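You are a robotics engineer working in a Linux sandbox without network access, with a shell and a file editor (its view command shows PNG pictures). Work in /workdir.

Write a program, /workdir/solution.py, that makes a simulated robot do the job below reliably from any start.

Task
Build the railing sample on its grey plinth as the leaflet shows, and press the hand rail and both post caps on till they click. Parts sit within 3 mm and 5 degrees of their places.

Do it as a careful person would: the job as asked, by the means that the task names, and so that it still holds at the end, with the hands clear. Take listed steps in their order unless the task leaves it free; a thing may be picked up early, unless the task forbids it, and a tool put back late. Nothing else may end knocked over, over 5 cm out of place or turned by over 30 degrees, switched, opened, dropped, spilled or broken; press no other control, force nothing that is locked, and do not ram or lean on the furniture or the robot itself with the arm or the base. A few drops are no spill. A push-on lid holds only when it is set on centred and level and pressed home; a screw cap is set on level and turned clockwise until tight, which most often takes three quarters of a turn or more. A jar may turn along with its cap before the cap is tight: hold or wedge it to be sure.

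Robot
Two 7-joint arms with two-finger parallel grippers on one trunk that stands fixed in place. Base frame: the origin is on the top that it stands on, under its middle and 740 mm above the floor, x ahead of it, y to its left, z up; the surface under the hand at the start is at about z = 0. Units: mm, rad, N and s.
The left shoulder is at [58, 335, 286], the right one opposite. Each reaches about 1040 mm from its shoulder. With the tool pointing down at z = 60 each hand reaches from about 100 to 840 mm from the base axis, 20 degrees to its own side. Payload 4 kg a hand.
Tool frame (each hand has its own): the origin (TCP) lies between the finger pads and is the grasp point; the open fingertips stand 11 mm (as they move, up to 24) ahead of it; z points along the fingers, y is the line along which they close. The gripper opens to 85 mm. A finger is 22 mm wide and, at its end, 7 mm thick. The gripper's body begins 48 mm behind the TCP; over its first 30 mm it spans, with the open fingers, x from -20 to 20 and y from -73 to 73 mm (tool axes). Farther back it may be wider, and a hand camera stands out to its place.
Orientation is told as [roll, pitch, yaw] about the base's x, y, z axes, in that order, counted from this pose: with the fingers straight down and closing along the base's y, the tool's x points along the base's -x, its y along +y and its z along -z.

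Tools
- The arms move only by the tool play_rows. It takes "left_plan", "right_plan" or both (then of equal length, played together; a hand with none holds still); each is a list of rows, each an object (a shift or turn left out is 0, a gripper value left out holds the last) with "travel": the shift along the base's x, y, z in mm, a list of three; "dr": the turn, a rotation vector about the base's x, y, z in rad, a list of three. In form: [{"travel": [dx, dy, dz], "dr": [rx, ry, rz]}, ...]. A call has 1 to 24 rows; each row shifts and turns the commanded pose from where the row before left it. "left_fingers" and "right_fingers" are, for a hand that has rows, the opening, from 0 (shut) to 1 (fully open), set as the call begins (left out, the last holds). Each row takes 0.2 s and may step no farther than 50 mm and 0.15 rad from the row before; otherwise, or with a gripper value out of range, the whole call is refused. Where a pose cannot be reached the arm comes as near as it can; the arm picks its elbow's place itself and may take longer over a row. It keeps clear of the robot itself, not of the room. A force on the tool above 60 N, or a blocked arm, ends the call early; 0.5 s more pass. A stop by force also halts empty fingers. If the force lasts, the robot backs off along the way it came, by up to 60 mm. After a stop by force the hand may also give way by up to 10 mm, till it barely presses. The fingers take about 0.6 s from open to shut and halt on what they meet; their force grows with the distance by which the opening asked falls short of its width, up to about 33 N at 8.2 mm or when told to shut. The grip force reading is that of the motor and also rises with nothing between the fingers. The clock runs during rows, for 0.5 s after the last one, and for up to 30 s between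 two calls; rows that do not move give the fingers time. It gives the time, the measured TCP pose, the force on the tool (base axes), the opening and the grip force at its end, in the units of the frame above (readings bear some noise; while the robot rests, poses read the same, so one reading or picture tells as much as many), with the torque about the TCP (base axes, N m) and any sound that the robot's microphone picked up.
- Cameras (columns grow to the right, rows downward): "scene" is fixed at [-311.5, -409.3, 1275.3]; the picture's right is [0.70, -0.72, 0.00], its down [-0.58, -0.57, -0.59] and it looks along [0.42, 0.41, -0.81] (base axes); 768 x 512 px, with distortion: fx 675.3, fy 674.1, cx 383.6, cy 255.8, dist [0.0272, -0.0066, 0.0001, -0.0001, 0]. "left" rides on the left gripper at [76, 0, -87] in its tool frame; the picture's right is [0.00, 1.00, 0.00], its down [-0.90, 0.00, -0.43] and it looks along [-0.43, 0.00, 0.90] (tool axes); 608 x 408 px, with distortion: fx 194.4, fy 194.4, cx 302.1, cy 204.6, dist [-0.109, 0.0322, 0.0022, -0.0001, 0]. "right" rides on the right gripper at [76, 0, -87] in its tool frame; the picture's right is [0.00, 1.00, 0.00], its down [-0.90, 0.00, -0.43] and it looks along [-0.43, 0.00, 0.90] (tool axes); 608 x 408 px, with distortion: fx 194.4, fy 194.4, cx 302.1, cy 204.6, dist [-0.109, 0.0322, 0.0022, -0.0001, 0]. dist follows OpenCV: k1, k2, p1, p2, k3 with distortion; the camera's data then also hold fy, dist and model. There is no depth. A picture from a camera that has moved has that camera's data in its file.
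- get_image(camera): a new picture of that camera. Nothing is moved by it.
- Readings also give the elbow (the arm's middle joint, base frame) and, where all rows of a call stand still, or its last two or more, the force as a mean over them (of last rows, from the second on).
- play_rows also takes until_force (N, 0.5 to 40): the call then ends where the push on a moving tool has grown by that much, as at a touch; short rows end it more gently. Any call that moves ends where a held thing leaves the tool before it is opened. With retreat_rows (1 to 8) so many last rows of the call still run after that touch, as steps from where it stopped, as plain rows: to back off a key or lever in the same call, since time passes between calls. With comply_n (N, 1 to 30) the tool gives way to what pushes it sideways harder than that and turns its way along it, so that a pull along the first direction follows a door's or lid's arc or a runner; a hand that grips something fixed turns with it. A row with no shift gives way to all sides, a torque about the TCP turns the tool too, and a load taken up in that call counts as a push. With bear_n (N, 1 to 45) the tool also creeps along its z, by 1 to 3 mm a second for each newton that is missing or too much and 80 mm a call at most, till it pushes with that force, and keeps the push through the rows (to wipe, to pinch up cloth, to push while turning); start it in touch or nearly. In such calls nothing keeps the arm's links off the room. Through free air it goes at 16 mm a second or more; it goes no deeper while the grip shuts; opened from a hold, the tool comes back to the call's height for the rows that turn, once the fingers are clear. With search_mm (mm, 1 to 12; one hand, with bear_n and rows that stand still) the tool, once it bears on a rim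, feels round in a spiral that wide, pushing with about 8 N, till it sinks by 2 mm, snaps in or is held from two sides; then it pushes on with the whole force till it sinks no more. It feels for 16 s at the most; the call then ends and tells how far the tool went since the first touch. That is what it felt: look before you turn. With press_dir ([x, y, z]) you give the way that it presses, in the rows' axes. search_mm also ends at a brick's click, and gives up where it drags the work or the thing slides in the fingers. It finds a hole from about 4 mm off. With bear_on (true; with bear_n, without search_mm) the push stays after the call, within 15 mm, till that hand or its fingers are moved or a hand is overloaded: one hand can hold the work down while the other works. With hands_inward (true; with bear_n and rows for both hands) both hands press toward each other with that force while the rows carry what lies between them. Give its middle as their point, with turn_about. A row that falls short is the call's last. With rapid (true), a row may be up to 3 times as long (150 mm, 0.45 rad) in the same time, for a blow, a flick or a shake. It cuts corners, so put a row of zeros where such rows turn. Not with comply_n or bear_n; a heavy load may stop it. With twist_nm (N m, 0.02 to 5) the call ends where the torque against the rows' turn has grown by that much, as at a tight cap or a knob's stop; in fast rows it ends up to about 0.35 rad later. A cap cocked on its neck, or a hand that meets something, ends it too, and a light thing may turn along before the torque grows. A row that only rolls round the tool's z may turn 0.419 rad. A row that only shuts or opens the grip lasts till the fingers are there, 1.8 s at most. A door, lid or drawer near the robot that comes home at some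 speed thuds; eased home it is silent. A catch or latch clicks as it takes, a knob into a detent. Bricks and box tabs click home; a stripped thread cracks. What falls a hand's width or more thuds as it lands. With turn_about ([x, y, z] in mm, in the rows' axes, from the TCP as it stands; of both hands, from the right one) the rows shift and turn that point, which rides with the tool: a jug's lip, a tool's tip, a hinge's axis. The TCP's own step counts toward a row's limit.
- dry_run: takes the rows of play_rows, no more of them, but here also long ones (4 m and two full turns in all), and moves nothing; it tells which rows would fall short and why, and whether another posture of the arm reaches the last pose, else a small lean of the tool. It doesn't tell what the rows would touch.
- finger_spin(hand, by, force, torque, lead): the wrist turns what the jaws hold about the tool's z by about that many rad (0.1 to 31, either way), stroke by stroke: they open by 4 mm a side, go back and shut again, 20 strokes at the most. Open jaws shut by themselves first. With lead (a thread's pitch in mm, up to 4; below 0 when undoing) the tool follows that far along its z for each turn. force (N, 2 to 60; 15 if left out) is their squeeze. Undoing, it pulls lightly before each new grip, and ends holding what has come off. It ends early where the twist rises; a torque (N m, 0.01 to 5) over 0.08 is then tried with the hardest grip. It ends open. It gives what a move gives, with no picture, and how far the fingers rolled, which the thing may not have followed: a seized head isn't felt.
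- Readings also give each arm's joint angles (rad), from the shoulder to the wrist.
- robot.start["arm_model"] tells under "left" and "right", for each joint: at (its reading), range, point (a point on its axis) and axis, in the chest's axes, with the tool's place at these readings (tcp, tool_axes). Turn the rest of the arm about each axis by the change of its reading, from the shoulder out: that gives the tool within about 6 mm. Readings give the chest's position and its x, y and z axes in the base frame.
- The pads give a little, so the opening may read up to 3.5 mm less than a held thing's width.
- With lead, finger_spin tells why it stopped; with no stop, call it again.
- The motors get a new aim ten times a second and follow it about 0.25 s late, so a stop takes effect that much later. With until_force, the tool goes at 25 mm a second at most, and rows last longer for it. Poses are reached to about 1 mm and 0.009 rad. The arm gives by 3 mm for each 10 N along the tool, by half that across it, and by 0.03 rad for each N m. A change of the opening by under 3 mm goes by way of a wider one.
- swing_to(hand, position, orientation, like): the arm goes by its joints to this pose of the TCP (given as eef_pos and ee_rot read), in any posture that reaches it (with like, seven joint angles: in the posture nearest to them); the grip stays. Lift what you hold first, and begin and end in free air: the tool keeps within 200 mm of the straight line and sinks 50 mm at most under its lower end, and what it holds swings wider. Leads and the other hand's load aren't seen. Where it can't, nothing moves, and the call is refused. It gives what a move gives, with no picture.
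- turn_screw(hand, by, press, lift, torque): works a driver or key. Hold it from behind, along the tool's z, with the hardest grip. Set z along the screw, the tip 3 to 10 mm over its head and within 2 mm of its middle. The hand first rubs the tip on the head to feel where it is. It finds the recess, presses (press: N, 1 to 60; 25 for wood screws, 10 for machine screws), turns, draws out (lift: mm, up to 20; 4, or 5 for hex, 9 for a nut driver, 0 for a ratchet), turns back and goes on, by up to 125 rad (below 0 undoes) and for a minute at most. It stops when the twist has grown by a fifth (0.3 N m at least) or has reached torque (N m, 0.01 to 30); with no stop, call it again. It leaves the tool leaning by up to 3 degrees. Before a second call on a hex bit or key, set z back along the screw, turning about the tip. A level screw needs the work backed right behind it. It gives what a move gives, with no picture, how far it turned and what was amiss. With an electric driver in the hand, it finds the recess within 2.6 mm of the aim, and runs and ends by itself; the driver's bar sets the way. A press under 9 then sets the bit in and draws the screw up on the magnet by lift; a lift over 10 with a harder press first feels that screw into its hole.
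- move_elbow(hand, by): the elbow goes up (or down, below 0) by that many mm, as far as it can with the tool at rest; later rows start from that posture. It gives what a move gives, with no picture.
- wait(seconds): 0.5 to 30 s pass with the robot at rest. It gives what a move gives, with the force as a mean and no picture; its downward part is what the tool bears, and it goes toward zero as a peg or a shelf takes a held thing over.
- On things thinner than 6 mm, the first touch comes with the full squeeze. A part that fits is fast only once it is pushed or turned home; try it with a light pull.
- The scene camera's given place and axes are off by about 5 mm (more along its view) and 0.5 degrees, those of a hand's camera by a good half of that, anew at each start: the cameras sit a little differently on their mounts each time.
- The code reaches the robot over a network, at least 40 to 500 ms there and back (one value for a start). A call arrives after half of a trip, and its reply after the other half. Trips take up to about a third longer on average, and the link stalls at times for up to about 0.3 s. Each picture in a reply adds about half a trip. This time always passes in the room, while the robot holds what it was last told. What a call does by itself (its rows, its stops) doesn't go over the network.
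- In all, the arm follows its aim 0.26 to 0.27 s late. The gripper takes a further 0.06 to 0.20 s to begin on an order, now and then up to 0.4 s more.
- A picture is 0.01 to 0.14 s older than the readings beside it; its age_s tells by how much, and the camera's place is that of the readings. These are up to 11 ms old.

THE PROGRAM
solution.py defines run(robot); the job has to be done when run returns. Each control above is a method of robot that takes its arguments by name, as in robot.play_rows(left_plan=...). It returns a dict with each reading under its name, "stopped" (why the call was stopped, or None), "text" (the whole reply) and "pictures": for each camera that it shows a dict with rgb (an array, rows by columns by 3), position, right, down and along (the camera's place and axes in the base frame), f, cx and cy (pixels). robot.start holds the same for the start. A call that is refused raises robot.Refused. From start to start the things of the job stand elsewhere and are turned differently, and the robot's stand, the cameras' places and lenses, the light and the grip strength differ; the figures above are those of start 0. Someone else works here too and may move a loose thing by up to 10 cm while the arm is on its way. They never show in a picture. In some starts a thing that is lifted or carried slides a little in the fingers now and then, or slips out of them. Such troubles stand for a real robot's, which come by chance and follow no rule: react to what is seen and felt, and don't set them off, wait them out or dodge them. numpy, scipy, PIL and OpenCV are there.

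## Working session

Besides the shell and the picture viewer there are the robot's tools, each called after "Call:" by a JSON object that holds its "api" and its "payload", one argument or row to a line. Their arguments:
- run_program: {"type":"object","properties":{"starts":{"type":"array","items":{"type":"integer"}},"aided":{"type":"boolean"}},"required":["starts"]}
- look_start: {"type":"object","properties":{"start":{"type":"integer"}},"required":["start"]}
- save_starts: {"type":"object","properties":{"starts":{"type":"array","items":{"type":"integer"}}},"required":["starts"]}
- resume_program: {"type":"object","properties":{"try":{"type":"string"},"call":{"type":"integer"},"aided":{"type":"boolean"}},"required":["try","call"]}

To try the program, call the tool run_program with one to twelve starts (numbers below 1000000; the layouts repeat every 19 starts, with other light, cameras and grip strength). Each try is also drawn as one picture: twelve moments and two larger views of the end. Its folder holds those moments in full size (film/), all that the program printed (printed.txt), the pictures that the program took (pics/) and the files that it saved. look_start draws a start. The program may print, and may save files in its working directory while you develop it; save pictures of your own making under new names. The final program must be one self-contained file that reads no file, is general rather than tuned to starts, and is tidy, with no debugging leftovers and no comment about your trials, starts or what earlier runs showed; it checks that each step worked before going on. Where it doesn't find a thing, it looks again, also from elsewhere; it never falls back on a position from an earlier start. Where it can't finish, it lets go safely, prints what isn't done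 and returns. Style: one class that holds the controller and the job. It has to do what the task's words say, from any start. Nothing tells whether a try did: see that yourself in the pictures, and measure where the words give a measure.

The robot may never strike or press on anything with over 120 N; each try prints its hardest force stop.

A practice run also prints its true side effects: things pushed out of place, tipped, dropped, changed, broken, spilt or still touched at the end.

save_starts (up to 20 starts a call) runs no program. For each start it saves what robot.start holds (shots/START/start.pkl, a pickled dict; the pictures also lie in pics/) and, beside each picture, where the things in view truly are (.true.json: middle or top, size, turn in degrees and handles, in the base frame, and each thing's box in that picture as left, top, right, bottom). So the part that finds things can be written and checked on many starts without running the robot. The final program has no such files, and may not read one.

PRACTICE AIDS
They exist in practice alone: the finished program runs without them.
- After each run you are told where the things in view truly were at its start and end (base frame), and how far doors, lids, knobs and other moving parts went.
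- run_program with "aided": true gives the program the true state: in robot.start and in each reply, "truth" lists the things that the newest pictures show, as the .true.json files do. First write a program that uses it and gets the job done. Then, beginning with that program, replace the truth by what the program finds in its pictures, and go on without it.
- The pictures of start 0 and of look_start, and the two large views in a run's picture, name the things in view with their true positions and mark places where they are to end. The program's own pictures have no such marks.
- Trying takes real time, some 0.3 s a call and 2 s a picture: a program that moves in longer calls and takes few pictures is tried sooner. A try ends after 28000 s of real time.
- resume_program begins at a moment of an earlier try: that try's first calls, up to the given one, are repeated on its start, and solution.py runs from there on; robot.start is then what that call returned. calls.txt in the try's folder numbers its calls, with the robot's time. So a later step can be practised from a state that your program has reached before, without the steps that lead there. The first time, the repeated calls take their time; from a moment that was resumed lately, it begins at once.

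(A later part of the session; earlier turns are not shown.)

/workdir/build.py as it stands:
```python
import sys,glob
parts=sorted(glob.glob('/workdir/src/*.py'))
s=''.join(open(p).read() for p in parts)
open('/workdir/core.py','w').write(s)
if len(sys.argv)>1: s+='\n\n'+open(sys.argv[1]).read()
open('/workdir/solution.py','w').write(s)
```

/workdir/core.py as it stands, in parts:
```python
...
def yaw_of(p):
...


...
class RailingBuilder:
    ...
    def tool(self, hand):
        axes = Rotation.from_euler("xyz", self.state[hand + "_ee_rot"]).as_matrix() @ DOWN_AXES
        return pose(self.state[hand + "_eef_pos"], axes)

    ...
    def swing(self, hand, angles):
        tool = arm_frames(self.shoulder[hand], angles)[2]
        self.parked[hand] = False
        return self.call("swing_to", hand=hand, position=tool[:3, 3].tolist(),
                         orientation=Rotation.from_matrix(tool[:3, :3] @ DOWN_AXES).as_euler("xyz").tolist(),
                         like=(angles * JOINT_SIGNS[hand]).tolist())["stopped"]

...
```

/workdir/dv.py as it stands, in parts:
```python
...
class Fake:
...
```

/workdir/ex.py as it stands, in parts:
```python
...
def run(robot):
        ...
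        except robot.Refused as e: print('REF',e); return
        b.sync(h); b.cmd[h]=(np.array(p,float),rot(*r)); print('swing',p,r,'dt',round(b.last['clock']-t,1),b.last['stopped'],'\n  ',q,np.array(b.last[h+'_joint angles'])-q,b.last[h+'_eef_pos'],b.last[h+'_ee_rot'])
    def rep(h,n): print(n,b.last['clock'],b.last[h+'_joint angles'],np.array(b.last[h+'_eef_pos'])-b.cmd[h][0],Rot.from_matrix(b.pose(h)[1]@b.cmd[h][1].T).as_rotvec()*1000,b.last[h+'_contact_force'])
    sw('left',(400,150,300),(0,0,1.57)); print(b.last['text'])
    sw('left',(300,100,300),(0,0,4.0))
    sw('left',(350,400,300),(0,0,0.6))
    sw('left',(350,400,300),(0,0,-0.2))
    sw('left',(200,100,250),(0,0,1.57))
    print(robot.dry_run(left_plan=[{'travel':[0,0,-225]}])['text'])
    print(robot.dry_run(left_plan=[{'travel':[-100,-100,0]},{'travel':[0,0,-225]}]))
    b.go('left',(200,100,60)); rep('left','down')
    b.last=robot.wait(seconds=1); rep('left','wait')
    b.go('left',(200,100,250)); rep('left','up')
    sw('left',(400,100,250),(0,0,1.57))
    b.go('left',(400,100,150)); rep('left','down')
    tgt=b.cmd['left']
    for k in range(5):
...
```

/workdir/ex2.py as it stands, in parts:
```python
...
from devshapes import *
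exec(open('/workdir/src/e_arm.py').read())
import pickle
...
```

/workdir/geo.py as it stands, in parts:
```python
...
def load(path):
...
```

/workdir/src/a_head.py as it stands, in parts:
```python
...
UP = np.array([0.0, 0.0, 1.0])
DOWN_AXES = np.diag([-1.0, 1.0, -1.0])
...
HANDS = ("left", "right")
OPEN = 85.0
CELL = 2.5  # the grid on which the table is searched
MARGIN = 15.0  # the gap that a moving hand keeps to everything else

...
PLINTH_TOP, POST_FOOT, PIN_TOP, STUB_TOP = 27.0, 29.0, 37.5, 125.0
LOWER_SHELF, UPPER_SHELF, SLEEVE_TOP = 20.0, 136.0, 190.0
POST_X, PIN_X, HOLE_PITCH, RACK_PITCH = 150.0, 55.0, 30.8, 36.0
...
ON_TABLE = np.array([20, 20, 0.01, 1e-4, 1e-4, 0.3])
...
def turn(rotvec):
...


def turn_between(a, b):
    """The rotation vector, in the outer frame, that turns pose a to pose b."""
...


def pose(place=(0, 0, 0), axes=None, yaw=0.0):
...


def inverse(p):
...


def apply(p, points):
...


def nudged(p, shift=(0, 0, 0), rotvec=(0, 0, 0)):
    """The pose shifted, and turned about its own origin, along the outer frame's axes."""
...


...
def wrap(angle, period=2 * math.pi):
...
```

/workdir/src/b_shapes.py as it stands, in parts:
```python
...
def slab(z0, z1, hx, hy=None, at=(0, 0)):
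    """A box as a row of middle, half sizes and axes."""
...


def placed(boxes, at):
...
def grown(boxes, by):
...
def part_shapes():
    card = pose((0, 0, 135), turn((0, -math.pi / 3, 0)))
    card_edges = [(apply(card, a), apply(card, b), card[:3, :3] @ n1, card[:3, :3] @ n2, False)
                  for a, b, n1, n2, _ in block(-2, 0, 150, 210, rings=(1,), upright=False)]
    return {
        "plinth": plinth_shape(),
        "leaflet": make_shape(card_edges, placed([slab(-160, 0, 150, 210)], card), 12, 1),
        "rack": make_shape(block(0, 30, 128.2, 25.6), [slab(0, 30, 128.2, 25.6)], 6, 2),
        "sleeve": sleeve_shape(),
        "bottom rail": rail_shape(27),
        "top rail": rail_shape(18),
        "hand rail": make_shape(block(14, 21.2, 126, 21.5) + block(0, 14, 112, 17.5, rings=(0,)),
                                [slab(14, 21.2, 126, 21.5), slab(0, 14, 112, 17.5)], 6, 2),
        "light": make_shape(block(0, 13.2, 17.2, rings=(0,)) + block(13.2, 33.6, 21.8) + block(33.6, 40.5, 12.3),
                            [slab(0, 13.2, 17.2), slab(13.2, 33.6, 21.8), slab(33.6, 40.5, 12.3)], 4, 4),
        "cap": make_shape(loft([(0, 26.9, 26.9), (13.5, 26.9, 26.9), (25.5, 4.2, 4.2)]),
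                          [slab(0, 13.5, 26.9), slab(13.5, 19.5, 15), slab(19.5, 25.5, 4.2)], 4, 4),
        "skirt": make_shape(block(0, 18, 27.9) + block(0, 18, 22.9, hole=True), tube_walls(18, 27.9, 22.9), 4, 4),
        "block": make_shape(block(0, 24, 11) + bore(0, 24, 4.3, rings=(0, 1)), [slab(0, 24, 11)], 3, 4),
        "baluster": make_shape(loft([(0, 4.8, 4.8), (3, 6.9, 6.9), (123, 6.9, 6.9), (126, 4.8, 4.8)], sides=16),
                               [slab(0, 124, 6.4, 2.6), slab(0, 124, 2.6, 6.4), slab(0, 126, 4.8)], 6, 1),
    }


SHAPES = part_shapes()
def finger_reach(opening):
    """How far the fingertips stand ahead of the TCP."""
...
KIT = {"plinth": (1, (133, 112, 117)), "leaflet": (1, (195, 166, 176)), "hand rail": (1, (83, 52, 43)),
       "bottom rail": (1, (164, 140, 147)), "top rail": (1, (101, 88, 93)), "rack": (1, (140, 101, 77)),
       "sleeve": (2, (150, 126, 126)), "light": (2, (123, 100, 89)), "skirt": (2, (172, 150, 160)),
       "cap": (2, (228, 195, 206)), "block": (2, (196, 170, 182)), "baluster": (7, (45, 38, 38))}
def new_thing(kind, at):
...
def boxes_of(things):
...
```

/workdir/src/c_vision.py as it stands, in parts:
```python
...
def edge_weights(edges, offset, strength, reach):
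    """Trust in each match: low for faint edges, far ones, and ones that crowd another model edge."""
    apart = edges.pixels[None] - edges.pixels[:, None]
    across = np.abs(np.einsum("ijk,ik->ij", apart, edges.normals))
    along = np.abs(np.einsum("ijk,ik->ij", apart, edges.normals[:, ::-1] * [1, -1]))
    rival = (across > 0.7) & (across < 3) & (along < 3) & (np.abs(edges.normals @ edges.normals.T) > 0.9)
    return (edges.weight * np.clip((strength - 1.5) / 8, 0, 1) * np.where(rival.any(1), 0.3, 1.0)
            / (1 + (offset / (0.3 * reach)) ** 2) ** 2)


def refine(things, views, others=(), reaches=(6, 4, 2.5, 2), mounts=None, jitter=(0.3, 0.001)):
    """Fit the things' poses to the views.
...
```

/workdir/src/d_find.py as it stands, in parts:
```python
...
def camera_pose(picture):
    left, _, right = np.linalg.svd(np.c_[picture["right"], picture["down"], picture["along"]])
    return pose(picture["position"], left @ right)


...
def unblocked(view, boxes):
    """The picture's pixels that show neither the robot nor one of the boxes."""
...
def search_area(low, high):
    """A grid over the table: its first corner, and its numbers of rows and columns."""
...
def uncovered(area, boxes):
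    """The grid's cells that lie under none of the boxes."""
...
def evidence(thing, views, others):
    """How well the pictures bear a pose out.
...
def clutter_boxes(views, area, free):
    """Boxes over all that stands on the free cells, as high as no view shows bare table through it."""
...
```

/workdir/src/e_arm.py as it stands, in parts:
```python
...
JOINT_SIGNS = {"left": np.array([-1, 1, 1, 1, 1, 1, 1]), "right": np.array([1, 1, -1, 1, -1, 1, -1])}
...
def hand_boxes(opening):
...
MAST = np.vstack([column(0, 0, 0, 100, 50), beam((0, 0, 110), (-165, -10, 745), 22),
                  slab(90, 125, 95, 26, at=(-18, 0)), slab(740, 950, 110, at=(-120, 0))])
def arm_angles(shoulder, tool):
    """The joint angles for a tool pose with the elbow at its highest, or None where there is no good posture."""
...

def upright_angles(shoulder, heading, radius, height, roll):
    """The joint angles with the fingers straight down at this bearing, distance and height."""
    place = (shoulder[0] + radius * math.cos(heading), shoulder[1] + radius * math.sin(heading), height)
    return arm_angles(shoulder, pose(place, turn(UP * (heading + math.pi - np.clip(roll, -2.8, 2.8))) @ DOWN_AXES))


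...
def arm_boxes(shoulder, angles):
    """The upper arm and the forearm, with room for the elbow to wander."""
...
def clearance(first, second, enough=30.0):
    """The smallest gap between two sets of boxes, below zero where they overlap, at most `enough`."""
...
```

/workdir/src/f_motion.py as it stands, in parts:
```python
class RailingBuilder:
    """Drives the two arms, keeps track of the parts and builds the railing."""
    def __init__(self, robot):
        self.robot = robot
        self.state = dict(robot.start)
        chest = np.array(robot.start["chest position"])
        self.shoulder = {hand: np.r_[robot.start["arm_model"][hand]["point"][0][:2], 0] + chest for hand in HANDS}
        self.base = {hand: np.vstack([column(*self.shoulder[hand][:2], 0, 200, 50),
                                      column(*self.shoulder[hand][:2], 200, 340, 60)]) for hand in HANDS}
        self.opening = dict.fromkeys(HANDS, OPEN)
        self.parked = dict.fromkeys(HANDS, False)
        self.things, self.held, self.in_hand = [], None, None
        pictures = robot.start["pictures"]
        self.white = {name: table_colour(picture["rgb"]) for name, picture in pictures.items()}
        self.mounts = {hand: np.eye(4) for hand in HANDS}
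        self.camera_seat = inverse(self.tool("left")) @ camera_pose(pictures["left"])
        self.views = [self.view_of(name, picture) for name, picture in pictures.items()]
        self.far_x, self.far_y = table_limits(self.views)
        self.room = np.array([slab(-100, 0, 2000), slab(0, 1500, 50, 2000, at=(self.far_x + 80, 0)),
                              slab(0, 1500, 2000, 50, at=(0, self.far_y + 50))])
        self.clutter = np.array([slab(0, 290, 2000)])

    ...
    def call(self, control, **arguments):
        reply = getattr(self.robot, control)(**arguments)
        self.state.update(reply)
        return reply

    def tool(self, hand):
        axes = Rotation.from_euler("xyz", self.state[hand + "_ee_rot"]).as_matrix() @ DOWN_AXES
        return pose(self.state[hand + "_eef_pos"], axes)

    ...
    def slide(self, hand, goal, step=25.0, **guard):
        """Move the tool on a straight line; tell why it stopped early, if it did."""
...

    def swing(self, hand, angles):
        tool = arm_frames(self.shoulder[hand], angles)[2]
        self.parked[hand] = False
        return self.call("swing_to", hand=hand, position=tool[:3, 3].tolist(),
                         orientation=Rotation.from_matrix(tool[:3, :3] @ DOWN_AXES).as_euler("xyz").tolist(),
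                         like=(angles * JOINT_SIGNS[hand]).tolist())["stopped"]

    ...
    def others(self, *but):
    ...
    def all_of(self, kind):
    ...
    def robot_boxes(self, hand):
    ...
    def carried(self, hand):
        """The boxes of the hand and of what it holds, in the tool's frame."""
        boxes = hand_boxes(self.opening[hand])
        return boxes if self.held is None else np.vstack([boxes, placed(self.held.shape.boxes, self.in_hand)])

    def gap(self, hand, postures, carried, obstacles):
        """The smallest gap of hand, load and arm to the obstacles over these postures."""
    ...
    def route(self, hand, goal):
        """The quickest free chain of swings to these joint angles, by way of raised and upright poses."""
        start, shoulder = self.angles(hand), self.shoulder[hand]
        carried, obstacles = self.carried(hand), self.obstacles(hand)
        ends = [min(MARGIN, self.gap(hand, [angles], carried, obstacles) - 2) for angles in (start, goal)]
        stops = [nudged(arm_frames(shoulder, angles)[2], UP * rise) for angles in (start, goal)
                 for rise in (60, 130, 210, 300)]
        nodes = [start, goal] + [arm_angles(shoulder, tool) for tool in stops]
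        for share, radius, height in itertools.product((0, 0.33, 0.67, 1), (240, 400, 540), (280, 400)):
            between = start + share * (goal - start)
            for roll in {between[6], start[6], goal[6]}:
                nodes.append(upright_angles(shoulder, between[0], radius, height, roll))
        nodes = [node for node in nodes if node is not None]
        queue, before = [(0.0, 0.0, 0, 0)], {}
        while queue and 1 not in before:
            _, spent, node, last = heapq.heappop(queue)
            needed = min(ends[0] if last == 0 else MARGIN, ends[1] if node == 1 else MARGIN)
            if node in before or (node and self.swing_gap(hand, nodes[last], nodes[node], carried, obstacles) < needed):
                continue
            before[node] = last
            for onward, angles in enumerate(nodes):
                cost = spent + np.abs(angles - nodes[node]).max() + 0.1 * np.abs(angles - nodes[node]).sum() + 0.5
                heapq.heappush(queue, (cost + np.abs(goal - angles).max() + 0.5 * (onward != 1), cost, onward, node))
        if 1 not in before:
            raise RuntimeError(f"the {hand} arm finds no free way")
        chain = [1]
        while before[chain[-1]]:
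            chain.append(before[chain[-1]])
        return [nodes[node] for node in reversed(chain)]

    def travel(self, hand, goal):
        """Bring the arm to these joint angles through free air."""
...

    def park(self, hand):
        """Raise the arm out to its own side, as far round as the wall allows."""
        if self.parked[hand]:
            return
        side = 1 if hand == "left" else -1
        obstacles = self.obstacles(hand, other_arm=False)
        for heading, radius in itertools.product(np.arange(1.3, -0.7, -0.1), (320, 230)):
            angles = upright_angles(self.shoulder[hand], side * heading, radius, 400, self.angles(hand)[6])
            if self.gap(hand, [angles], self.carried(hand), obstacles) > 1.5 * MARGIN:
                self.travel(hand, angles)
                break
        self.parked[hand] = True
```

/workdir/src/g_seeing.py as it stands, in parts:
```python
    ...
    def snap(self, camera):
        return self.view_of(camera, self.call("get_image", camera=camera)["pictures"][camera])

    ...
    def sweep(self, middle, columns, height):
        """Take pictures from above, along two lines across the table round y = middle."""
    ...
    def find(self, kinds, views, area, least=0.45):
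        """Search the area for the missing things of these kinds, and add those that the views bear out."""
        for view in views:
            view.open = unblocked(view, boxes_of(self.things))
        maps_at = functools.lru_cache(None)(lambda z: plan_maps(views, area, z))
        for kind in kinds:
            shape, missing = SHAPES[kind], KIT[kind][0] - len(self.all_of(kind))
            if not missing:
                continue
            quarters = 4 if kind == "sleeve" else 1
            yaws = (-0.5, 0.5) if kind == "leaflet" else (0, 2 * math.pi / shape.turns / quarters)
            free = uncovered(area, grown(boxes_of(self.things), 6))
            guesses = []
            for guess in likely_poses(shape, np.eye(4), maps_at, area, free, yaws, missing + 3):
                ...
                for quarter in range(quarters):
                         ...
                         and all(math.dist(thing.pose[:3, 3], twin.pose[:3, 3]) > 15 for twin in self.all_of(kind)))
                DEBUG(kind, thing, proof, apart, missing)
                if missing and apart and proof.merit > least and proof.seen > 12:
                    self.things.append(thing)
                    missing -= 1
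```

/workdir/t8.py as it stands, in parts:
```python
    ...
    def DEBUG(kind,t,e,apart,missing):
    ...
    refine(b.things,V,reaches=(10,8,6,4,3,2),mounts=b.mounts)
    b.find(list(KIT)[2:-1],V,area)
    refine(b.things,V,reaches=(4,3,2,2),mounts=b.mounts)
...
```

```bash
cd /workdir && python - <<'E'
p='/workdir/src/c_vision.py'; s=open(p).read()
a=s.index('    apart = edges.pixels[None]'); b=s.index('    rival = ')
s=s[:a]+'''    across, along = (np.abs(way @ edges.pixels.T - (way * edges.pixels).sum(1, keepdims=True))
                     for way in (edges.normals, edges.normals[:, ::-1] * [1, -1]))
'''+s[b:]
open(p,'w').write(s)

p='/workdir/src/g_seeing.py'; s=open(p).read()
s=s.replace("                DEBUG(kind, thing, proof, apart, missing)\n","")
s+='''
    def calibrate(self, views, reaches=(4, 3, 2)):
        """Fit all that is known so far together with the cameras' seats on the hands."""
        if self.things:
            refine(self.things, views, reaches=reaches, mounts=self.mounts)

    def missing(self):
        return [kind for kind, (count, _) in KIT.items() if len(self.all_of(kind)) < count]

    def survey(self):
        """Look the table over until every part is found, then map whatever else stands on it."""
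        for hand in HANDS:
            self.slide(hand, nudged(self.tool(hand), UP * max(1, 330 - self.tool(hand)[2, 3])))
        views, middle = [view for view in self.views if view.hand in HANDS], self.far_y - 500
        for columns, shift in (((200, 470), 0), ((120, 350), -115), ((280, 560), -230)):
            views += self.sweep(middle + shift, columns, 330)
            area = search_area((-60, middle + shift - 700), (self.far_x, self.far_y))
            self.find(["plinth", "leaflet"], views, area, least=0.3)
            self.calibrate(views, (10, 8, 6, 4, 3, 2))
            self.find(["hand rail", "bottom rail", "top rail", "rack", "light", "skirt", "cap", "block"], views, area)
            self.calibrate(views)
            self.find(["sleeve"], views, area)
            if self.all_of("rack") and not self.all_of("baluster"):
                rack = self.all_of("rack")[0].pose
                self.things += [new_thing("baluster", rack @ pose((k * RACK_PITCH, 0, 8))) for k in range(-3, 4)]
            self.calibrate(views)
            if not set(self.missing()) - {"leaflet"}:
                break
        known = boxes_of(self.things)
        for view in views:
            view.open = unblocked(view, known)
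        free = uncovered(area, grown(np.vstack([known, *self.base.values(), MAST[:3], self.room[1:]]), 12))
        self.clutter = np.vstack([clutter_boxes(views, area, free), slab(0, 290, 2000, 500, at=(0, area[1] - 500))])

    def fit(self, thing, view, doubt, axes=None, reaches=(10, 6, 4, 2.5, 2)):
        """Fit one thing to a fresh view, keep the new pose if the view bears it out, and tell whether it does."""
        trial = SimpleNamespace(**{**vars(thing), "doubt": np.array(doubt),
                                   "doubt_axes": np.eye(3) if axes is None else axes})
        refine([trial], [view], self.others(thing), reaches)
        proof = evidence(trial, [view], self.others(thing))
        if proof.support - proof.gaps > 0.45:
            thing.pose = trial.pose
            return True
        return False
'''
open(p,'w').write(s)

p='/workdir/src/b_shapes.py'; s=open(p).read()
s=s.replace("slab(0, 126, 4.8)], 6, 1),","slab(0, 126, 4.8)], 6, 12),")
s+='''

# How each part is held: the width between the fingers, and how low on the part the fingertips may reach.
HOLDS = {"skirt": (56, 4), "block": (22, 8), "sleeve": (44, 158), "bottom rail": (28, 7), "baluster": (14, 104),
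         "top rail": (28, 3), "hand rail": (43, 5), "light": (44, 16), "cap": (54, 2.5)}

# The leaflet's steps: the part, what it is set on, its seats there (x, z, yaw), and how far it slides on.
STEPS = [("skirt", "plinth", [(-POST_X, PLINTH_TOP, 0), (POST_X, PLINTH_TOP, 0)], STUB_TOP - PLINTH_TOP),
         ("block", "plinth", [(-PIN_X, PLINTH_TOP, 0), (PIN_X, PLINTH_TOP, 0)], PIN_TOP - PLINTH_TOP),
         ("sleeve", "plinth", [(-POST_X, POST_FOOT, 0), (POST_X, POST_FOOT, math.pi)], STUB_TOP - POST_FOOT),
         ("bottom rail", "plinth", [(0, POST_FOOT + LOWER_SHELF, 0)], 13),
         ("baluster", "bottom rail", [(k * HOLE_PITCH, 6, 0) for k in range(-3, 4)], 21),
         ("top rail", "bottom rail", [(0, UPPER_SHELF - LOWER_SHELF, 0)], 18),
         ("hand rail", "top rail", [(0, 4, 0)], 14),
         ("light", "sleeve", [(0, SLEEVE_TOP - 13.2, 0)], 13.2),
         ("cap", "light", [(0, 33.6, 0)], 7)]


def grasp_pose(kind, yaw, pitch, offset):
    """The tool's pose in the part's frame, pitched about the line on which the fingers close."""
    width, lowest = HOLDS[kind]
    axes = turn((0, pitch, 0)) @ DOWN_AXES
    tip = np.array([offset + 6 * axes[0, 2], 0, lowest + 11 * abs(math.sin(pitch))])
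    return pose(yaw=yaw) @ pose(tip - finger_reach(width - 2) * axes[:, 2], axes)


def grasp_styles(kind):
    """The ways to hold a part, as (cost, pitch, offset); a positive pitch raises the camera's side."""
    offsets = {"skirt": (0, 7, 14), "bottom rail": (0, 25, 50), "top rail": (0, 25, 50), "hand rail": (0, 25, 50)}
    pitches = (0, 0.2, -0.2, 0.4, -0.4, 0.6, -0.6, 0.8, -0.8)
    return [(abs(pitch) * (5 if pitch > 0 else 7) + abs(offset) / 20, pitch, offset) for pitch in pitches
            for offset in {side * offset for offset in offsets.get(kind, (0,)) for side in (-1, 1)}]


def way_in(kind, travel):
    """The part's poses, relative to its seat, from clear above it to the seat itself."""
    if kind == "bottom rail":
        return [pose((0, 0, 175), yaw=0.4), pose((0, 0, 25), yaw=0.4), pose((0, 0, 25)), pose()]
    return [pose((0, 0, travel + 18)), pose()]


def poses_between(poses, step):
    """Poses along the straight lines that join these."""
    out = [poses[0]]
    for a, b in zip(poses, poses[1:]):
        shift, spin = b[:3, 3] - a[:3, 3], turn_between(a, b)
        count = int(max(np.linalg.norm(shift), 100 * np.linalg.norm(spin)) / step) + 1
        out += [nudged(a, shift * k / count, spin * k / count) for k in range(1, count + 1)]
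    return out
'''
open(p,'w').write(s)

p='/workdir/src/e_arm.py'; s=open(p).read()
s=s.replace('''def upright_angles(''','''def strain(angles):
    """How awkward a posture is: near a straight wrist, a straight elbow or a joint's limit."""
    return float(np.maximum([8 * (0.4 - angles[5]), 4 * (0.7 - angles[3]), 6 * (angles[3] - 2.35),
                             4 * (angles[5] - 1.75), abs(angles[4]) - 1.2, 2 * (abs(angles[6]) - 2.6)], 0).sum())


def upright_angles(''')
open(p,'w').write(s)

p='/workdir/src/f_motion.py'; s=open(p).read()
s=s.replace('''        self.state.update(reply)
        return reply
''','''        self.state.update(reply)
        self.clicked = self.clicked or "click" in reply["text"]
        if self.held is not None:
            self.held.pose = self.tool(self.holder) @ self.in_hand
        return reply
''')
s=s.replace("self.things, self.held, self.in_hand = [], None, None","self.things, self.clicked = [], False\n        self.held = self.holder = self.in_hand = None")
s=s.replace('''    def swing(self''','''    def settle(self, hand, goal):
        """Move the tool to a pose in free air and take up what it falls short."""
        for _ in range(3):
            here = self.tool(hand)
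            if math.dist(goal[:3, 3], here[:3, 3]) < 0.4 and np.linalg.norm(turn_between(here, goal)) < 0.003:
                return
            stopped = self.slide(hand, goal, step=15)
            if stopped:
                raise RuntimeError(f"the {hand} arm was stopped: {stopped}")

    def fingers(self, hand, opening):
        """Open or shut the fingers and tell how wide they end."""
        self.call("play_rows", **{hand + "_plan": [{}], hand + "_fingers": min(opening / OPEN, 1.0)})
        self.opening[hand] = max(opening, self.state[hand + "_width"])
        return self.state[hand + "_width"]

    def swing(self''')
s=s.replace("ends = [min(MARGIN, self.gap(hand, [angles], carried, obstacles) - 2) for angles in (start, goal)]",
"gaps = [self.gap(hand, [angles], carried, obstacles) for angles in (start, goal)]\n        ends = [min(MARGIN, 0.7 * gap, gap - 1) for gap in gaps]")
s=s.replace('''        return boxes if self.held is None else np.vstack([boxes, placed(self.held.shape.boxes, self.in_hand)])''','''        return np.vstack([boxes, placed(self.held.shape.boxes, self.in_hand)]) if hand == self.holder else boxes''')
a=s.index('    def park(')
s=s[:a]+'''    def park(self, hand, keep_clear=()):
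        """Raise the arm out to its own side, as far round as the wall and the other arm's work allow."""
        if self.parked[hand] and clearance(self.robot_boxes(hand)[6:], keep_clear) > MARGIN:
            return
        side = 1 if hand == "left" else -1
        obstacles = np.vstack([self.obstacles(hand, other_arm=False), np.reshape(keep_clear, (-1, 15))])
        for heading, (radius, height) in itertools.product(np.arange(1.3, -0.7, -0.1), ((320, 400), (200, 450))):
            angles = upright_angles(self.shoulder[hand], side * heading, radius, height, self.angles(hand)[6])
            if self.gap(hand, [angles], self.carried(hand), obstacles) > 1.5 * MARGIN:
                self.travel(hand, angles)
                break
        self.parked[hand] = True
'''
open(p,'w').write(s)
E
cat > src/h_plan.py <<'E'

    # ------------------------------------------------------------------------ choosing hand and grasp

    def postures(self, hand, tools):
        """The joint angles at these tool poses, or None if the arm cannot go through them in one posture."""
        chain = []
        for tool in tools:
            chain.append(arm_angles(self.shoulder[hand], tool))
            if chain[-1] is None or np.abs(chain[-1] - chain[-2:][0]).max() > 1.2:
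                return None
        return chain

    def finger_room(self, hand, tools, thing, width):
        """The widest opening with which the hand can pass through these poses, and the cost of the squeeze."""
        chain = self.postures(hand, poses_between(tools, 12))
        if chain is None:
            return None, math.inf
        obstacles = self.obstacles(hand, but=[thing], other_arm=False)
        room = [self.gap(hand, chain, hand_boxes(width), obstacles)]
        for slack, cost in ((8, 0), (5, 0.5), (3.5, 1.5), (2.5, 3)):
            room[1:] = [self.gap(hand, chain, hand_boxes(width + 2 * slack), obstacles)]
            if min(room) > 2:
                return width + 2 * slack, cost
        return None, math.inf

    def plan(self, things, seats):
        """The best choice of part, seat, hand and grasp, or None if there is none."""
        kind, turns = things[0].kind, things[0].shape.turns
        yaws = np.arange(max(turns, 4)) * 2 * math.pi / max(turns, 4)
        yaws = yaws[::2] if "rail" in kind else yaws
        options = []
        for hand, (cost, pitch, offset) in itertools.product(HANDS, grasp_styles(kind)):
            picks, puts = [], []
            for yaw in yaws:
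                grasp = grasp_pose(kind, yaw, pitch, offset)
                for thing in things:
                    tools = [nudged(thing.pose @ grasp, UP * HOVER), thing.pose @ grasp]
                    picks.append(SimpleNamespace(thing=thing, yaw=yaw, grasp=grasp, tools=tools))
                for seat, way in ((seat, way) for seat in seats for way in seat.ways):
                    tools = [seat.pose @ step @ grasp for step in way] + [nudged(seat.pose @ grasp, UP * HOVER)]
                    puts.append(SimpleNamespace(seat=seat, way=way, yaw=yaw, tools=tools))
            for leg in picks + puts:
                leg.chain, leg.cost = self.postures(hand, leg.tools), None
            for pick, put in itertools.product(*([leg for leg in legs if leg.chain] for legs in (picks, puts))):
                if abs(wrap(put.yaw - pick.yaw, 2 * math.pi / turns)) < 0.01:
                    swings = np.abs(np.diff([self.angles(hand), pick.chain[0], put.chain[0]], axis=0)).max(1).sum()
                    awkward = sum(max(map(strain, leg.chain)) for leg in (pick, put))
                    options.append((cost + 0.3 * swings + awkward + 0.5 * self.parked[hand], hand, pick, put))
        best, lowest = None, math.inf
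        for cost, hand, pick, put in sorted(options, key=lambda option: option[0]):
            if cost >= lowest:
                break
            for leg in (pick, put):
                if leg.cost is None:
                    leg.opening, leg.cost = self.finger_room(hand, leg.tools, pick.thing, HOLDS[kind][0])
                cost += leg.cost
                if cost >= lowest:
                    break
            else:
                best, lowest = SimpleNamespace(hand=hand, pick=pick, put=put, cost=cost), cost
        return best

    def hover(self, hand, tool, but=()):
        """The lowest pose over this one from which the hand, with its load, can swing away freely."""
        carried, obstacles = self.carried(hand), self.obstacles(hand, but)
        best = tool
        for rise in range(0, 200, 20):
            chain = self.postures(hand, [tool, nudged(tool, UP * rise)])
            if chain is None:
                break
            best = nudged(tool, UP * rise)
            if self.gap(hand, chain[1:], carried, obstacles) > MARGIN:
                break
        return best

    def approach(self, hand, tool):
        """Swing to a free pose over this one, and come straight down to it."""
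        above = self.hover(hand, tool)
        angles = arm_angles(self.shoulder[hand], above)
        if angles is None:
            raise RuntimeError("the pose is out of reach")
        self.travel(hand, angles)
        if above[2, 3] > tool[2, 3]:
            self.settle(hand, tool)
E
sed -i 's/^MARGIN = 15.0/HOVER = 70.0  # how far over a grasp the hand stops to look\nMARGIN = 15.0/' src/a_head.py
cat > src/i_handle.py <<'E'

    # ------------------------------------------------------------------------ picking up and setting on

    def pick_up(self, hand, pick):
        thing, width = pick.thing, HOLDS[pick.thing.kind][0]
        self.fingers(hand, pick.opening)
        self.approach(hand, pick.tools[0])
        doubt = (5, 5, 0.3, 0.03, 0.03, 1e-4) if thing.kind == "baluster" else ON_TABLE
        if not self.fit(thing, self.snap(hand), doubt):
            raise RuntimeError(f"the {thing.kind} is not where it was")
        tool = thing.pose @ pick.grasp
        self.settle(hand, nudged(tool, UP * 35))
        if self.slide(hand, tool, step=5, until_force=6):
            raise RuntimeError(f"the fingers met something on the way to the {thing.kind}")
        self.settle(hand, tool)
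        if abs(self.fingers(hand, 0) + 1.5 - width) > 3:
            raise RuntimeError(f"the fingers did not close on the {thing.kind}")
        in_hand = inverse(self.tool(hand)) @ thing.pose
        axes = inverse(pick.grasp)[:3, :3]
        axes = turn((0, Rotation.from_matrix(in_hand[:3, :3] @ axes.T).as_rotvec()[1], 0)) @ axes
        self.held, self.holder, self.in_hand = thing, hand, pose(in_hand[:3, 3] * (1, 0, 1), axes)
        above = self.hover(hand, nudged(self.tool(hand), UP * HOVER))
        stopped = self.slide(hand, nudged(self.tool(hand), UP * 30), step=8) or self.slide(hand, above)
        if stopped:
            raise RuntimeError(f"lifting the {thing.kind} was stopped: {stopped}")

    def check_hold(self, view):
        """See how the part lies in the fingers now."""
        tool, before = self.tool(self.holder), self.held.pose
        if self.fit(self.held, view, (4, 0.3, 4, 0.01, 0.15, 0.01), tool[:3, :3], (14, 9, 6, 4, 2.5, 2)):
            corners = self.held.shape.inner
            if np.linalg.norm(apply(self.held.pose, corners) - apply(before, corners), axis=1).max() > 2:
                self.in_hand = inverse(tool) @ self.held.pose
        self.held.pose = tool @ self.in_hand

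    def lower(self, goal, push, step=2.0):
        """Bring the held part down to a pose until it meets that much resistance; tell how far short it ends."""
        hand = self.holder
        self.slide(hand, goal @ inverse(self.in_hand), step=step, until_force=push)
        return self.held.pose[2, 3] - goal[2, 3]

    def set_on(self, hand, put, twist):
        thing, seat = self.held, put.seat

        def goal(step):
            return seat.host.pose @ seat.offset @ step @ pose(yaw=twist)

        self.approach(hand, goal(put.way[0]) @ inverse(self.in_hand))
        view = self.snap(hand)
        self.check_hold(view)
        self.fit(seat.host, view, (1.5, 1.5, 0.3, 0.002, 0.002, 0.01), reaches=(4, 3, 2))
        for step in put.way[1:-1]:
            if self.slide(hand, goal(step) @ inverse(self.in_hand), step=5, until_force=10):
                raise RuntimeError(f"the {thing.kind} met something on its way in")
        self.settle(hand, goal(pose(UP * (seat.travel + 5))) @ inverse(self.in_hand))
        short = self.lower(goal(pose(UP * max(seat.travel - 12, 3))), 8)
        if short < 2 and seat.travel > 30:
            short = self.lower(goal(pose(UP * 22)), 8, step=5)
        if short < 2:
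            self.lower(goal(pose(UP * -8)), 8)
        self.clicked = False
        for force in (15,) if thing.kind not in ("hand rail", "cap") else (15, 30, 40):
            if not self.clicked:
                self.lower(nudged(thing.pose, UP * -15), force, step=1.5)
        self.held = self.holder = None
        self.fingers(hand, put.opening)
        self.slide(hand, self.hover(hand, nudged(self.tool(hand), UP * HOVER)), step=12)
        self.fit(thing, self.snap(hand), (2, 2, 2, 0.02, 0.02, 0.05), reaches=(6, 4, 3, 2))
        thing.built, seat.taken = True, True

    # ------------------------------------------------------------------------ the job

    def seats(self, kind, host_kind, places, travel):
        ways = [way_in(kind, travel)]
        if kind == "bottom rail":
            ways.append([pose(step[:3, 3], step[:3, :3].T) for step in ways[0]])
        offsets = [pose((x, 0, z), yaw=yaw) for x, z, yaw in places]
        return [SimpleNamespace(host=host, offset=offset, pose=host.pose @ offset, ways=ways, travel=travel, taken=False)
                for host in self.all_of(host_kind) for offset in offsets]

    def build(self):
        self.survey()
        for step in STEPS:
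            seats = self.seats(*step)
            while not all(seat.taken for seat in seats):
                things = [thing for thing in self.all_of(step[0]) if not thing.built]
                plan = self.plan(things[:2], [seat for seat in seats if not seat.taken][:2])
                if plan is None:
                    raise RuntimeError(f"no grasp suits the {step[0]}")
                hand = plan.hand
                work = [np.vstack([arm_boxes(self.shoulder[hand], angles), placed(hand_boxes(OPEN), tool)])
                        for leg in (plan.pick, plan.put) for angles, tool in zip(leg.chain, leg.tools)]
                self.park(HANDS[hand == "left"], grown(np.vstack(work), 30))
                self.pick_up(hand, plan.pick)
                self.set_on(hand, plan.put, plan.put.yaw - plan.pick.yaw)
E
python build.py; cat > t10.py <<'E'
from dv import *
def mkb(n):
    T,C,M,area=pickle.load(open(f'v/scene{n}.pkl','rb')); r=Fake(n); b=RailingBuilder(r)
    for t in T: t.shape=SHAPES[t.kind]
    b.things=T; b.clutter=C
    rack=b.all_of('rack')[0].pose; b.things+=[new_thing("baluster", rack @ pose((k * RACK_PITCH, 0, 8))) for k in range(-3, 4)]
    return b
if __name__=='__main__':
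  for n in map(int,sys.argv[1:]):
    b=mkb(n); out=[]; t0=time.process_time()
    print('plinth',b.all_of('plinth')[0].pose[:2,3],[(t.kind,t.pose[:2,3].round().tolist()) for t in b.things if t.kind in('cap','hand rail')])
    for step in STEPS:
        seats=b.seats(*step)
        for k in range(len(seats)):
            things=[t for t in b.all_of(step[0]) if not t.built]; free=[s for s in seats if not s.taken]
            p=b.plan(things[:2],free[:2])
            if p is None: t,s=things[0],free[0]; out.append(f'{step[0]}:NONE@{t.pose[:2,3].round()}')
            else:
                t,s=p.pick.thing,p.put.seat; z=p.pick.grasp[:3,2]; out.append(f'{step[0][:3]}:{p.hand[0]}{p.cost:.1f}/{math.copysign(math.acos(min(1,-z[2])),p.pick.grasp[2,0]):.1f}')
                b.state[p.hand+'_joint angles']=p.put.chain[0]*JOINT_SIGNS[p.hand]
            t.pose=s.pose; t.built=s.taken=True
    print(n,round(time.process_time()-t0),' '.join(out))
E
sed -i "s/b.find(list(KIT)\[2:-1\],V,area)/b.find([k for k in list(KIT)[2:-1] if k!='sleeve'],V,area); b.calibrate(V); b.find(['sleeve'],V,area)/; s/for k,l in \[x for.*/for k,l in []:/" t8.py
(python t8.py 0 2 6 7 > v/o1.txt; python t10.py 0 2 6 7 >> v/o1.txt) &  (python t8.py 8 10 11 16 > v/o2.txt; python t10.py 8 10 11 16 >> v/o2.txt); wait; cat v/o1.txt v/o2.txt
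```

```text
== 0 16 10 34 [('skirt', np.float64(1.3), 0), ('light', np.float64(1.8), 0), ('sleeve', np.float64(3.0), 1), ('light', np.float64(1.3), 0)]
== 2 16 23 38 [('sleeve', np.float64(1.4), 0)]
== 6 16 10 38 []
== 7 16 25 45 [('light', np.float64(1.5), 0), ('light', np.float64(1.5), 0)]
plinth [336.74 219.42] [('hand rail', [341.0, 635.0]), ('cap', [228.0, 397.0]), ('cap', [24.0, 552.0])]
0 42 ski:r3.8/0.6 ski:l4.4/0.6 blo:r0.7/0.0 blo:l5.3/-0.6 sle:r0.5/0.0 sle:l1.4/0.0 bot:l1.6/0.0 bal:r0.4/0.0 bal:l0.3/0.0 bal:l0.3/0.0 bal:l0.4/0.0 bal:l0.4/0.0 bal:l0.5/0.0 bal:l0.6/0.0 top:l0.8/0.0 han:l0.7/0.0 lig:r0.5/0.0 lig:l0.9/0.0 cap:r1.6/0.2 cap:l3.1/-0.2
plinth [386.99  69.71] [('hand rail', [376.0, 462.0]), ('cap', [487.0, 552.0]), ('cap', [92.0, 166.0])]
2 64 ski:l4.6/0.6 skirt:NONE@[238. 204.] blo:l0.5/0.0 blo:r0.6/0.0 sle:r1.3/0.0 sle:l1.5/0.0 bot:l1.0/0.0 bal:r0.4/0.0 bal:r0.4/0.0 bal:r0.4/0.0 bal:r0.5/0.0 bal:r0.6/0.0 bal:l0.6/0.0 bal:l0.7/0.0 top:l0.9/0.0 han:l1.1/0.0 lig:r0.3/0.0 lig:l0.6/0.0 cap:r0.5/0.0 cap:l3.2/-0.4
plinth [386.68 469.79] [('hand rail', [365.0, 888.0]), ('cap', [136.0, 622.0]), ('cap', [201.0, 506.0])]
6 19 ski:r3.8/0.6 ski:l5.7/-0.6 blo:l2.1/-0.2 blo:l3.8/-0.4 sle:l0.3/0.0 sle:l0.8/0.0 bot:l0.5/0.0 bal:l0.5/0.0 bal:l0.4/0.0 bal:l0.4/0.0 bal:l0.5/0.0 bal:l0.6/0.0 bal:l0.6/0.0 bal:l0.7/0.0 top:l0.7/0.0 han:l0.7/0.0 lig:r2.3/0.4 lig:l3.7/-0.2 cap:l1.9/-0.2 cap:l2.2/-0.2
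plinth [386.37 -29.99] [('hand rail', [293.0, 403.0]), ('cap', [151.0, -86.0]), ('cap', [129.0, 221.0])]
7 56 ski:l4.0/0.6 ski:r5.0/0.6 blo:l0.4/0.0 blo:l0.5/0.0 sle:r0.7/0.0 sle:r0.7/0.0 bot:r0.6/0.0 bal:r0.6/0.0 bal:r0.4/0.0 bal:r0.5/0.0 bal:r0.5/0.0 bal:r0.5/0.0 bal:r0.5/0.0 bal:r1.3/0.0 top:l1.2/0.0 han:l2.1/-0.2 lig:l0.4/0.0 lig:l0.5/0.0 cap:r0.5/0.0 cap:l1.1/0.0
== 8 16 13 36 []
== 10 16 10 38 []
== 11 16 23 39 []
== 16 16 12 43 [('sleeve', np.float64(4.4), 0)]
plinth [386.7 169.8] [('hand rail', [369.0, 597.0]), ('cap', [194.0, 346.0]), ('cap', [83.0, 469.0])]
8 56 ski:r3.9/0.6 ski:r5.1/-0.6 blo:r1.8/-0.2 blo:l2.4/-0.2 sle:l0.4/0.0 sle:l0.7/0.0 bot:l2.2/0.0 bal:l0.4/0.0 bal:l0.3/0.0 bal:l0.4/0.0 bal:r0.5/0.0 bal:r0.5/0.0 bal:l0.5/0.0 bal:l1.2/0.0 top:l0.5/0.0 han:l0.7/0.0 lig:l0.4/0.0 lig:l2.6/0.4 cap:r0.6/0.0 cap:l4.2/-0.4
plinth [387.14 170.2 ] [('hand rail', [261.0, 623.0]), ('cap', [188.0, 329.0]), ('cap', [56.0, 440.0])]
10 37 ski:r3.9/0.6 ski:r3.9/0.6 blo:r0.3/0.0 blo:l0.9/0.0 sle:l0.3/0.0 sle:l0.5/0.0 bot:l0.7/0.0 bal:r0.5/0.0 bal:r0.4/0.0 bal:r0.4/0.0 bal:r0.4/0.0 bal:r0.6/0.0 bal:l0.5/0.0 bal:l0.7/0.0 top:l1.2/0.0 han:l1.1/0.0 lig:r0.5/0.0 lig:l1.7/0.2 cap:r0.5/0.0 cap:l5.2/-0.6
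plinth [386.63  69.85] [('hand rail', [365.0, 458.0]), ('cap', [289.0, 543.0]), ('cap', [168.0, 238.0])]
11 37 ski:r4.0/0.6 ski:r5.4/-0.6 blo:l0.4/0.0 blo:l0.4/0.0 sle:r0.2/0.0 sle:l0.6/0.0 bot:l1.8/0.0 bal:r0.4/0.0 bal:r0.4/0.0 bal:r0.4/0.0 bal:r0.4/0.0 bal:r0.5/0.0 bal:r0.5/0.0 bal:r0.8/0.0 top:l0.9/0.0 han:l1.3/0.0 lig:r0.3/0.0 lig:l2.9/0.4 cap:r0.6/0.0 cap:l3.4/-0.4
plinth [336.55 -80.22] [('hand rail', [342.0, 352.0]), ('cap', [1.0, 201.0]), ('cap', [217.0, 38.0])]
16 45 ski:r4.7/0.6 skirt:NONE@[ 566. -203.] blo:l0.4/0.0 blo:l2.4/-0.2 sle:r0.6/0.0 sle:r0.8/0.0 bot:r0.3/0.0 bal:r0.8/0.0 bal:r0.7/0.0 bal:r0.7/0.0 bal:r0.7/0.0 bal:r0.7/0.0 bal:r0.7/0.0 bal:r1.1/0.0 top:r0.8/0.0 han:l2.0/-0.2 lig:l0.3/0.0 lig:r4.5/-0.4 cap:r0.6/0.0 cap:r0.6/0.0
```

```bash
cd /workdir && cat > t11.py <<'E'
from t10 import *
pl=new_thing('plinth',pose())
print('pitch/offset')
for pitch in (.4,.5,.6,.7,.8,-.4,-.5,-.6,-.7,-.8):
    print(pitch,[round(min(clearance(placed(hand_boxes(w),pose((150,0,27+h))@grasp_pose('skirt',0,pitch,o)),boxes_of([pl])[1:]) for h in range(0,120,6) for w in (56,68)),1) for o in (-18,-14,-7,0,7,14,18)])
b=mkb(2); seats=b.seats(*STEPS[0]); th=b.all_of('skirt')
for s in seats:
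  for hand in HANDS:
    for pitch,o in ((.6,-14),(.6,14),(-.6,14),(-.6,-14),(.8,0),(-.8,0)):
      r=[]
      for yaw in np.arange(4)*math.pi/2:
        g=grasp_pose('skirt',yaw,pitch,o); tools=[s.pose@w@g for w in s.ways[0]]
        ch=b.postures(hand,poses_between(tools,12))
        r.append(None if ch is None else round(b.gap(hand,ch,hand_boxes(64),b.obstacles(hand,other_arm=False)),1))
      print(s.pose[:2,3].round(),hand,pitch,o,r)
E
python t11.py
```

```text
pitch/offset
0.4 [-33.3, -29.3, -22.3, -15.3, -8.3, -1.3, 2.7]
0.5 [-27.7, -23.7, -16.7, -9.7, -2.7, 4.3, 8.3]
0.6 [-22.2, -18.2, -11.2, -4.2, 2.8, 9.8, 10.7]
0.7 [-16.8, -12.8, -5.8, 1.2, 8.2, 10.7, 10.7]
0.8 [-11.6, -7.6, -0.6, 6.4, 10.7, 10.7, 10.7]
-0.4 [2.7, -1.3, -8.3, -15.3, -22.3, -29.3, -33.3]
-0.5 [8.3, 4.3, -2.7, -9.7, -16.7, -23.7, -27.7]
-0.6 [10.7, 9.8, 2.8, -4.2, -11.2, -18.2, -22.2]
-0.7 [10.7, 10.7, 8.2, 1.2, -5.8, -12.8, -16.8]
-0.8 [10.7, 10.7, 10.7, 6.4, -0.6, -7.6, -11.6]
[387. -80.] left 0.6 -14 [-17.1, -17.1, -17.1, -17.1]
[387. -80.] left 0.6 14 [5.9, 5.9, None, 5.9]
[387. -80.] left -0.6 14 [-17.1, -17.1, -17.1, -17.1]
[387. -80.] left -0.6 -14 [None, -2.0, 5.9, 5.9]
[387. -80.] left 0.8 0 [5.6, 5.6, None, None]
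[387. -80.] left -0.8 0 [None, None, 3.1, 5.6]
[387. -80.] right 0.6 -14 [-17.1, None, -17.1, -17.1]
[387. -80.] right 0.6 14 [5.9, None, 5.9, 5.9]
[387. -80.] right -0.6 14 [-17.1, -17.1, -17.1, -17.1]
[387. -80.] right -0.6 -14 [5.9, -2.0, 5.9, 5.9]
[387. -80.] right 0.8 0 [5.6, None, None, -12.6]
[387. -80.] right -0.8 0 [5.6, -12.6, 3.1, 5.6]
[387. 220.] left 0.6 -14 [-17.1, None, -17.1, None]
[387. 220.] left 0.6 14 [5.9, None, 5.9, None]
[387. 220.] left -0.6 14 [-17.1, -17.1, -17.1, None]
[387. 220.] left -0.6 -14 [5.9, 5.9, 5.9, None]
[387. 220.] left 0.8 0 [None, None, 5.6, None]
[387. 220.] left -0.8 0 [3.1, 5.6, 3.1, None]
[387. 220.] right 0.6 -14 [None, -17.1, -17.1, None]
[387. 220.] right 0.6 14 [None, 5.9, 5.9, None]
[387. 220.] right -0.6 14 [-17.1, None, None, -17.1]
[387. 220.] right -0.6 -14 [5.9, None, None, 5.9]
[387. 220.] right 0.8 0 [None, 5.6, 5.6, None]
[387. 220.] right -0.8 0 [3.1, None, None, 5.6]
```

```bash
cd /workdir && python - <<'E'
p='/workdir/src/h_plan.py'; s=open(p).read()
a=s.index('        chain = self.postures(hand, poses_between'); b=s.index('    def plan(')
s=s[:a]+'''        obstacles = self.obstacles(hand, but=[thing], other_arm=False)
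        deepest = min(tools, key=lambda tool: tool[2, 3])
        for path in ([deepest], poses_between(tools, 12)):
            chain = self.postures(hand, path)
            if chain is None or self.gap(hand, chain, hand_boxes(width + 1), obstacles) < 2:
                return None, math.inf
        for slack, cost in ((8, 0), (5, 0.5), (3.5, 1.5), (2.5, 3)):
            if self.gap(hand, chain, hand_boxes(width + 2 * slack), obstacles) > 2:
                return width + 2 * slack, cost
        return None, math.inf

'''+s[b:]
open(p,'w').write(s)
p='/workdir/src/b_shapes.py'; s=open(p).read()
a=s.index('    offsets = {"skirt"'); b=s.index('def way_in')
s=s[:a]+'''    styles = [(pitch, 0) for pitch in (0, 0.2, 0.4, 0.6, 0.8)]
    if kind == "skirt":
        styles += [(0.5, 16), (0.6, 12), (0.7, 7)]
    if "rail" in kind:
        styles += [(pitch, offset) for pitch in (0, 0.3) for offset in (-50, -25, 25, 50)]
    return sorted({(pitch * (6 - side) + abs(offset) / 20, side * pitch, side * offset)
                   for pitch, offset in styles for side in (1, -1)})


'''+s[b:]
open(p,'w').write(s)
E
cat > x_dev.py <<'E'
import pickle,time,traceback,os
np.set_printoptions(precision=1,suppress=True,linewidth=220)
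RESUME=None
LOG=None
def log(*a):
    print(*a,file=LOG); LOG.flush()
def rel(a,b):
    d=inverse(a)@b; return f"{d[:3,3]} {np.degrees(Rotation.from_matrix(d[:3,:3]).as_rotvec())}"
class Dev(RailingBuilder):
    n=0
    def call(self,control,**a):
        t0=dict(self.state); self.n+=1
        try: r=super().call(control,**a)
        except self.robot.Refused as e: log('  REFUSED',control,str(e)[:200]); raise
        h=a.get('hand') or a.get('camera') or ('left' if 'left_plan' in a else 'right')
        if control=='get_image' or control=='dry_run': log(f'  #{self.n} {control} {h}'); return r
        s=self.state; extra={k:v for k,v in a.items() if 'plan' not in k and k not in('hand','position','orientation','like')}
        if h+'_plan' in a: extra['d']=np.sum([x.get('travel',[0,0,0]) for x in a[h+'_plan']],0); extra['n']=len(a[h+'_plan'])
        known=[k for k in r if k!='text']
        notes=[l[:170] for l in r['text'].split('\n') if l.split(':')[0] not in known or l.split(':')[0] in('sound','sounds','heard')]
        st=(r['stopped'] or '')[:70].replace('the force on the tool changed by as much as was asked; the commanded p','TOUCH')
        log(f"  #{self.n} {s['clock']:.0f}s {control[:5]} {h[0]}",' '.join(f'{k}={v}' for k,v in extra.items()),'->',np.array(s[h+'_eef_pos']),'F',np.array(s[h+'_contact_force']),'w',s[h+'_width'],st,*[x for x in notes if 'as much as was asked' not in x])
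        return r
    def fit(self,thing,view,*a,**k):
        p=thing.pose; r=super().fit(thing,view,*a,**k); e=evidence(thing,[view],self.others(thing))
        log('   fit',thing.kind,bool(r),rel(p,thing.pose),f'sup {e.support:.2f} gaps {e.gaps:.2f} seen {e.seen:.0f}')
        self.pics.append((self.n,thing.kind,view.camera,view.own_boxes,[(t.kind,t.pose) for t in self.things]))
        return r
    def save(self):
        d={k:v for k,v in vars(self).items() if k not in('robot','views','pics','state')}
        d['state']={k:v for k,v in self.state.items() if k not in('pictures','truth')}
        pickle.dump(d,open(f'state_{self.n}.pkl','wb'))
    def survey(self):
        if RESUME: return
        super().survey(); log('survey',[(t.kind,t.pose[:2,3].round(1).tolist(),round(math.degrees(yaw_of(t.pose)),1)) for t in self.things if t.kind!='baluster'],len(self.clutter),'cpu',time.process_time())
    def pick_up(self,hand,pick):
        self.save()
        log(f'PICK #{self.n}',pick.thing.kind,hand,pick.thing.pose[:3,3],'pitch',round(math.asin(pick.grasp[2,0]),2),'open',pick.opening,'cpu',round(time.process_time()))
        return super().pick_up(hand,pick)
    def set_on(self,hand,put,twist):
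        t=self.held; log(f'SET #{self.n}',t.kind,put.seat.pose[:3,3],'open',put.opening)
        r=super().set_on(hand,put,twist); log('DONE',t.kind,'off seat',rel(put.seat.host.pose@put.seat.offset@pose(yaw=twist),t.pose),'clicked',self.clicked); return r
def run(robot):
    global LOG
    LOG=open('log.txt','w')
    if RESUME:
        b=Dev.__new__(Dev); vars(b).update(pickle.load(open(RESUME,'rb'))); b.robot=robot
        for t in b.things: t.shape=SHAPES[t.kind]
    else: b=Dev(robot)
    b.pics=[]
    try: b.build()
    except Exception as e: log(traceback.format_exc()); print('ERR',e)
    pickle.dump(b.pics,open('fits.pkl','wb'))
    print('built',sum(t.built for t in b.things),'cpu',round(time.process_time()))
E
python build.py x_dev.py; python t10.py 2 16
```

```text
plinth [386.99  69.71] [('hand rail', [376.0, 462.0]), ('cap', [487.0, 552.0]), ('cap', [92.0, 166.0])]
2 8 ski:r4.0/0.5 ski:l4.2/0.5 blo:r0.3/0.0 blo:r0.5/0.0 sle:r1.3/0.0 sle:l1.5/0.0 bot:l1.6/0.0 bal:r0.4/0.0 bal:r0.4/0.0 bal:r0.4/0.0 bal:r0.5/0.0 bal:r0.6/0.0 bal:l0.6/0.0 bal:l0.7/0.0 top:l0.9/0.0 han:l1.1/0.0 lig:r0.3/0.0 lig:l0.6/0.0 cap:r0.5/0.0 cap:l3.2/-0.4
plinth [336.55 -80.22] [('hand rail', [342.0, 352.0]), ('cap', [1.0, 201.0]), ('cap', [217.0, 38.0])]
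16 6 ski:r4.6/0.5 skirt:NONE@[ 566. -203.] blo:l0.4/0.0 blo:l2.4/-0.2 sle:r0.6/0.0 sle:r0.8/0.0 bot:r0.3/0.0 bal:r0.8/0.0 bal:r0.7/0.0 bal:r0.7/0.0 bal:r0.7/0.0 bal:r0.7/0.0 bal:r0.7/0.0 bal:r1.1/0.0 top:r0.8/0.0 han:l2.0/-0.2 lig:l0.3/0.0 lig:r4.5/-0.4 cap:r0.6/0.0 cap:r0.6/0.0
```

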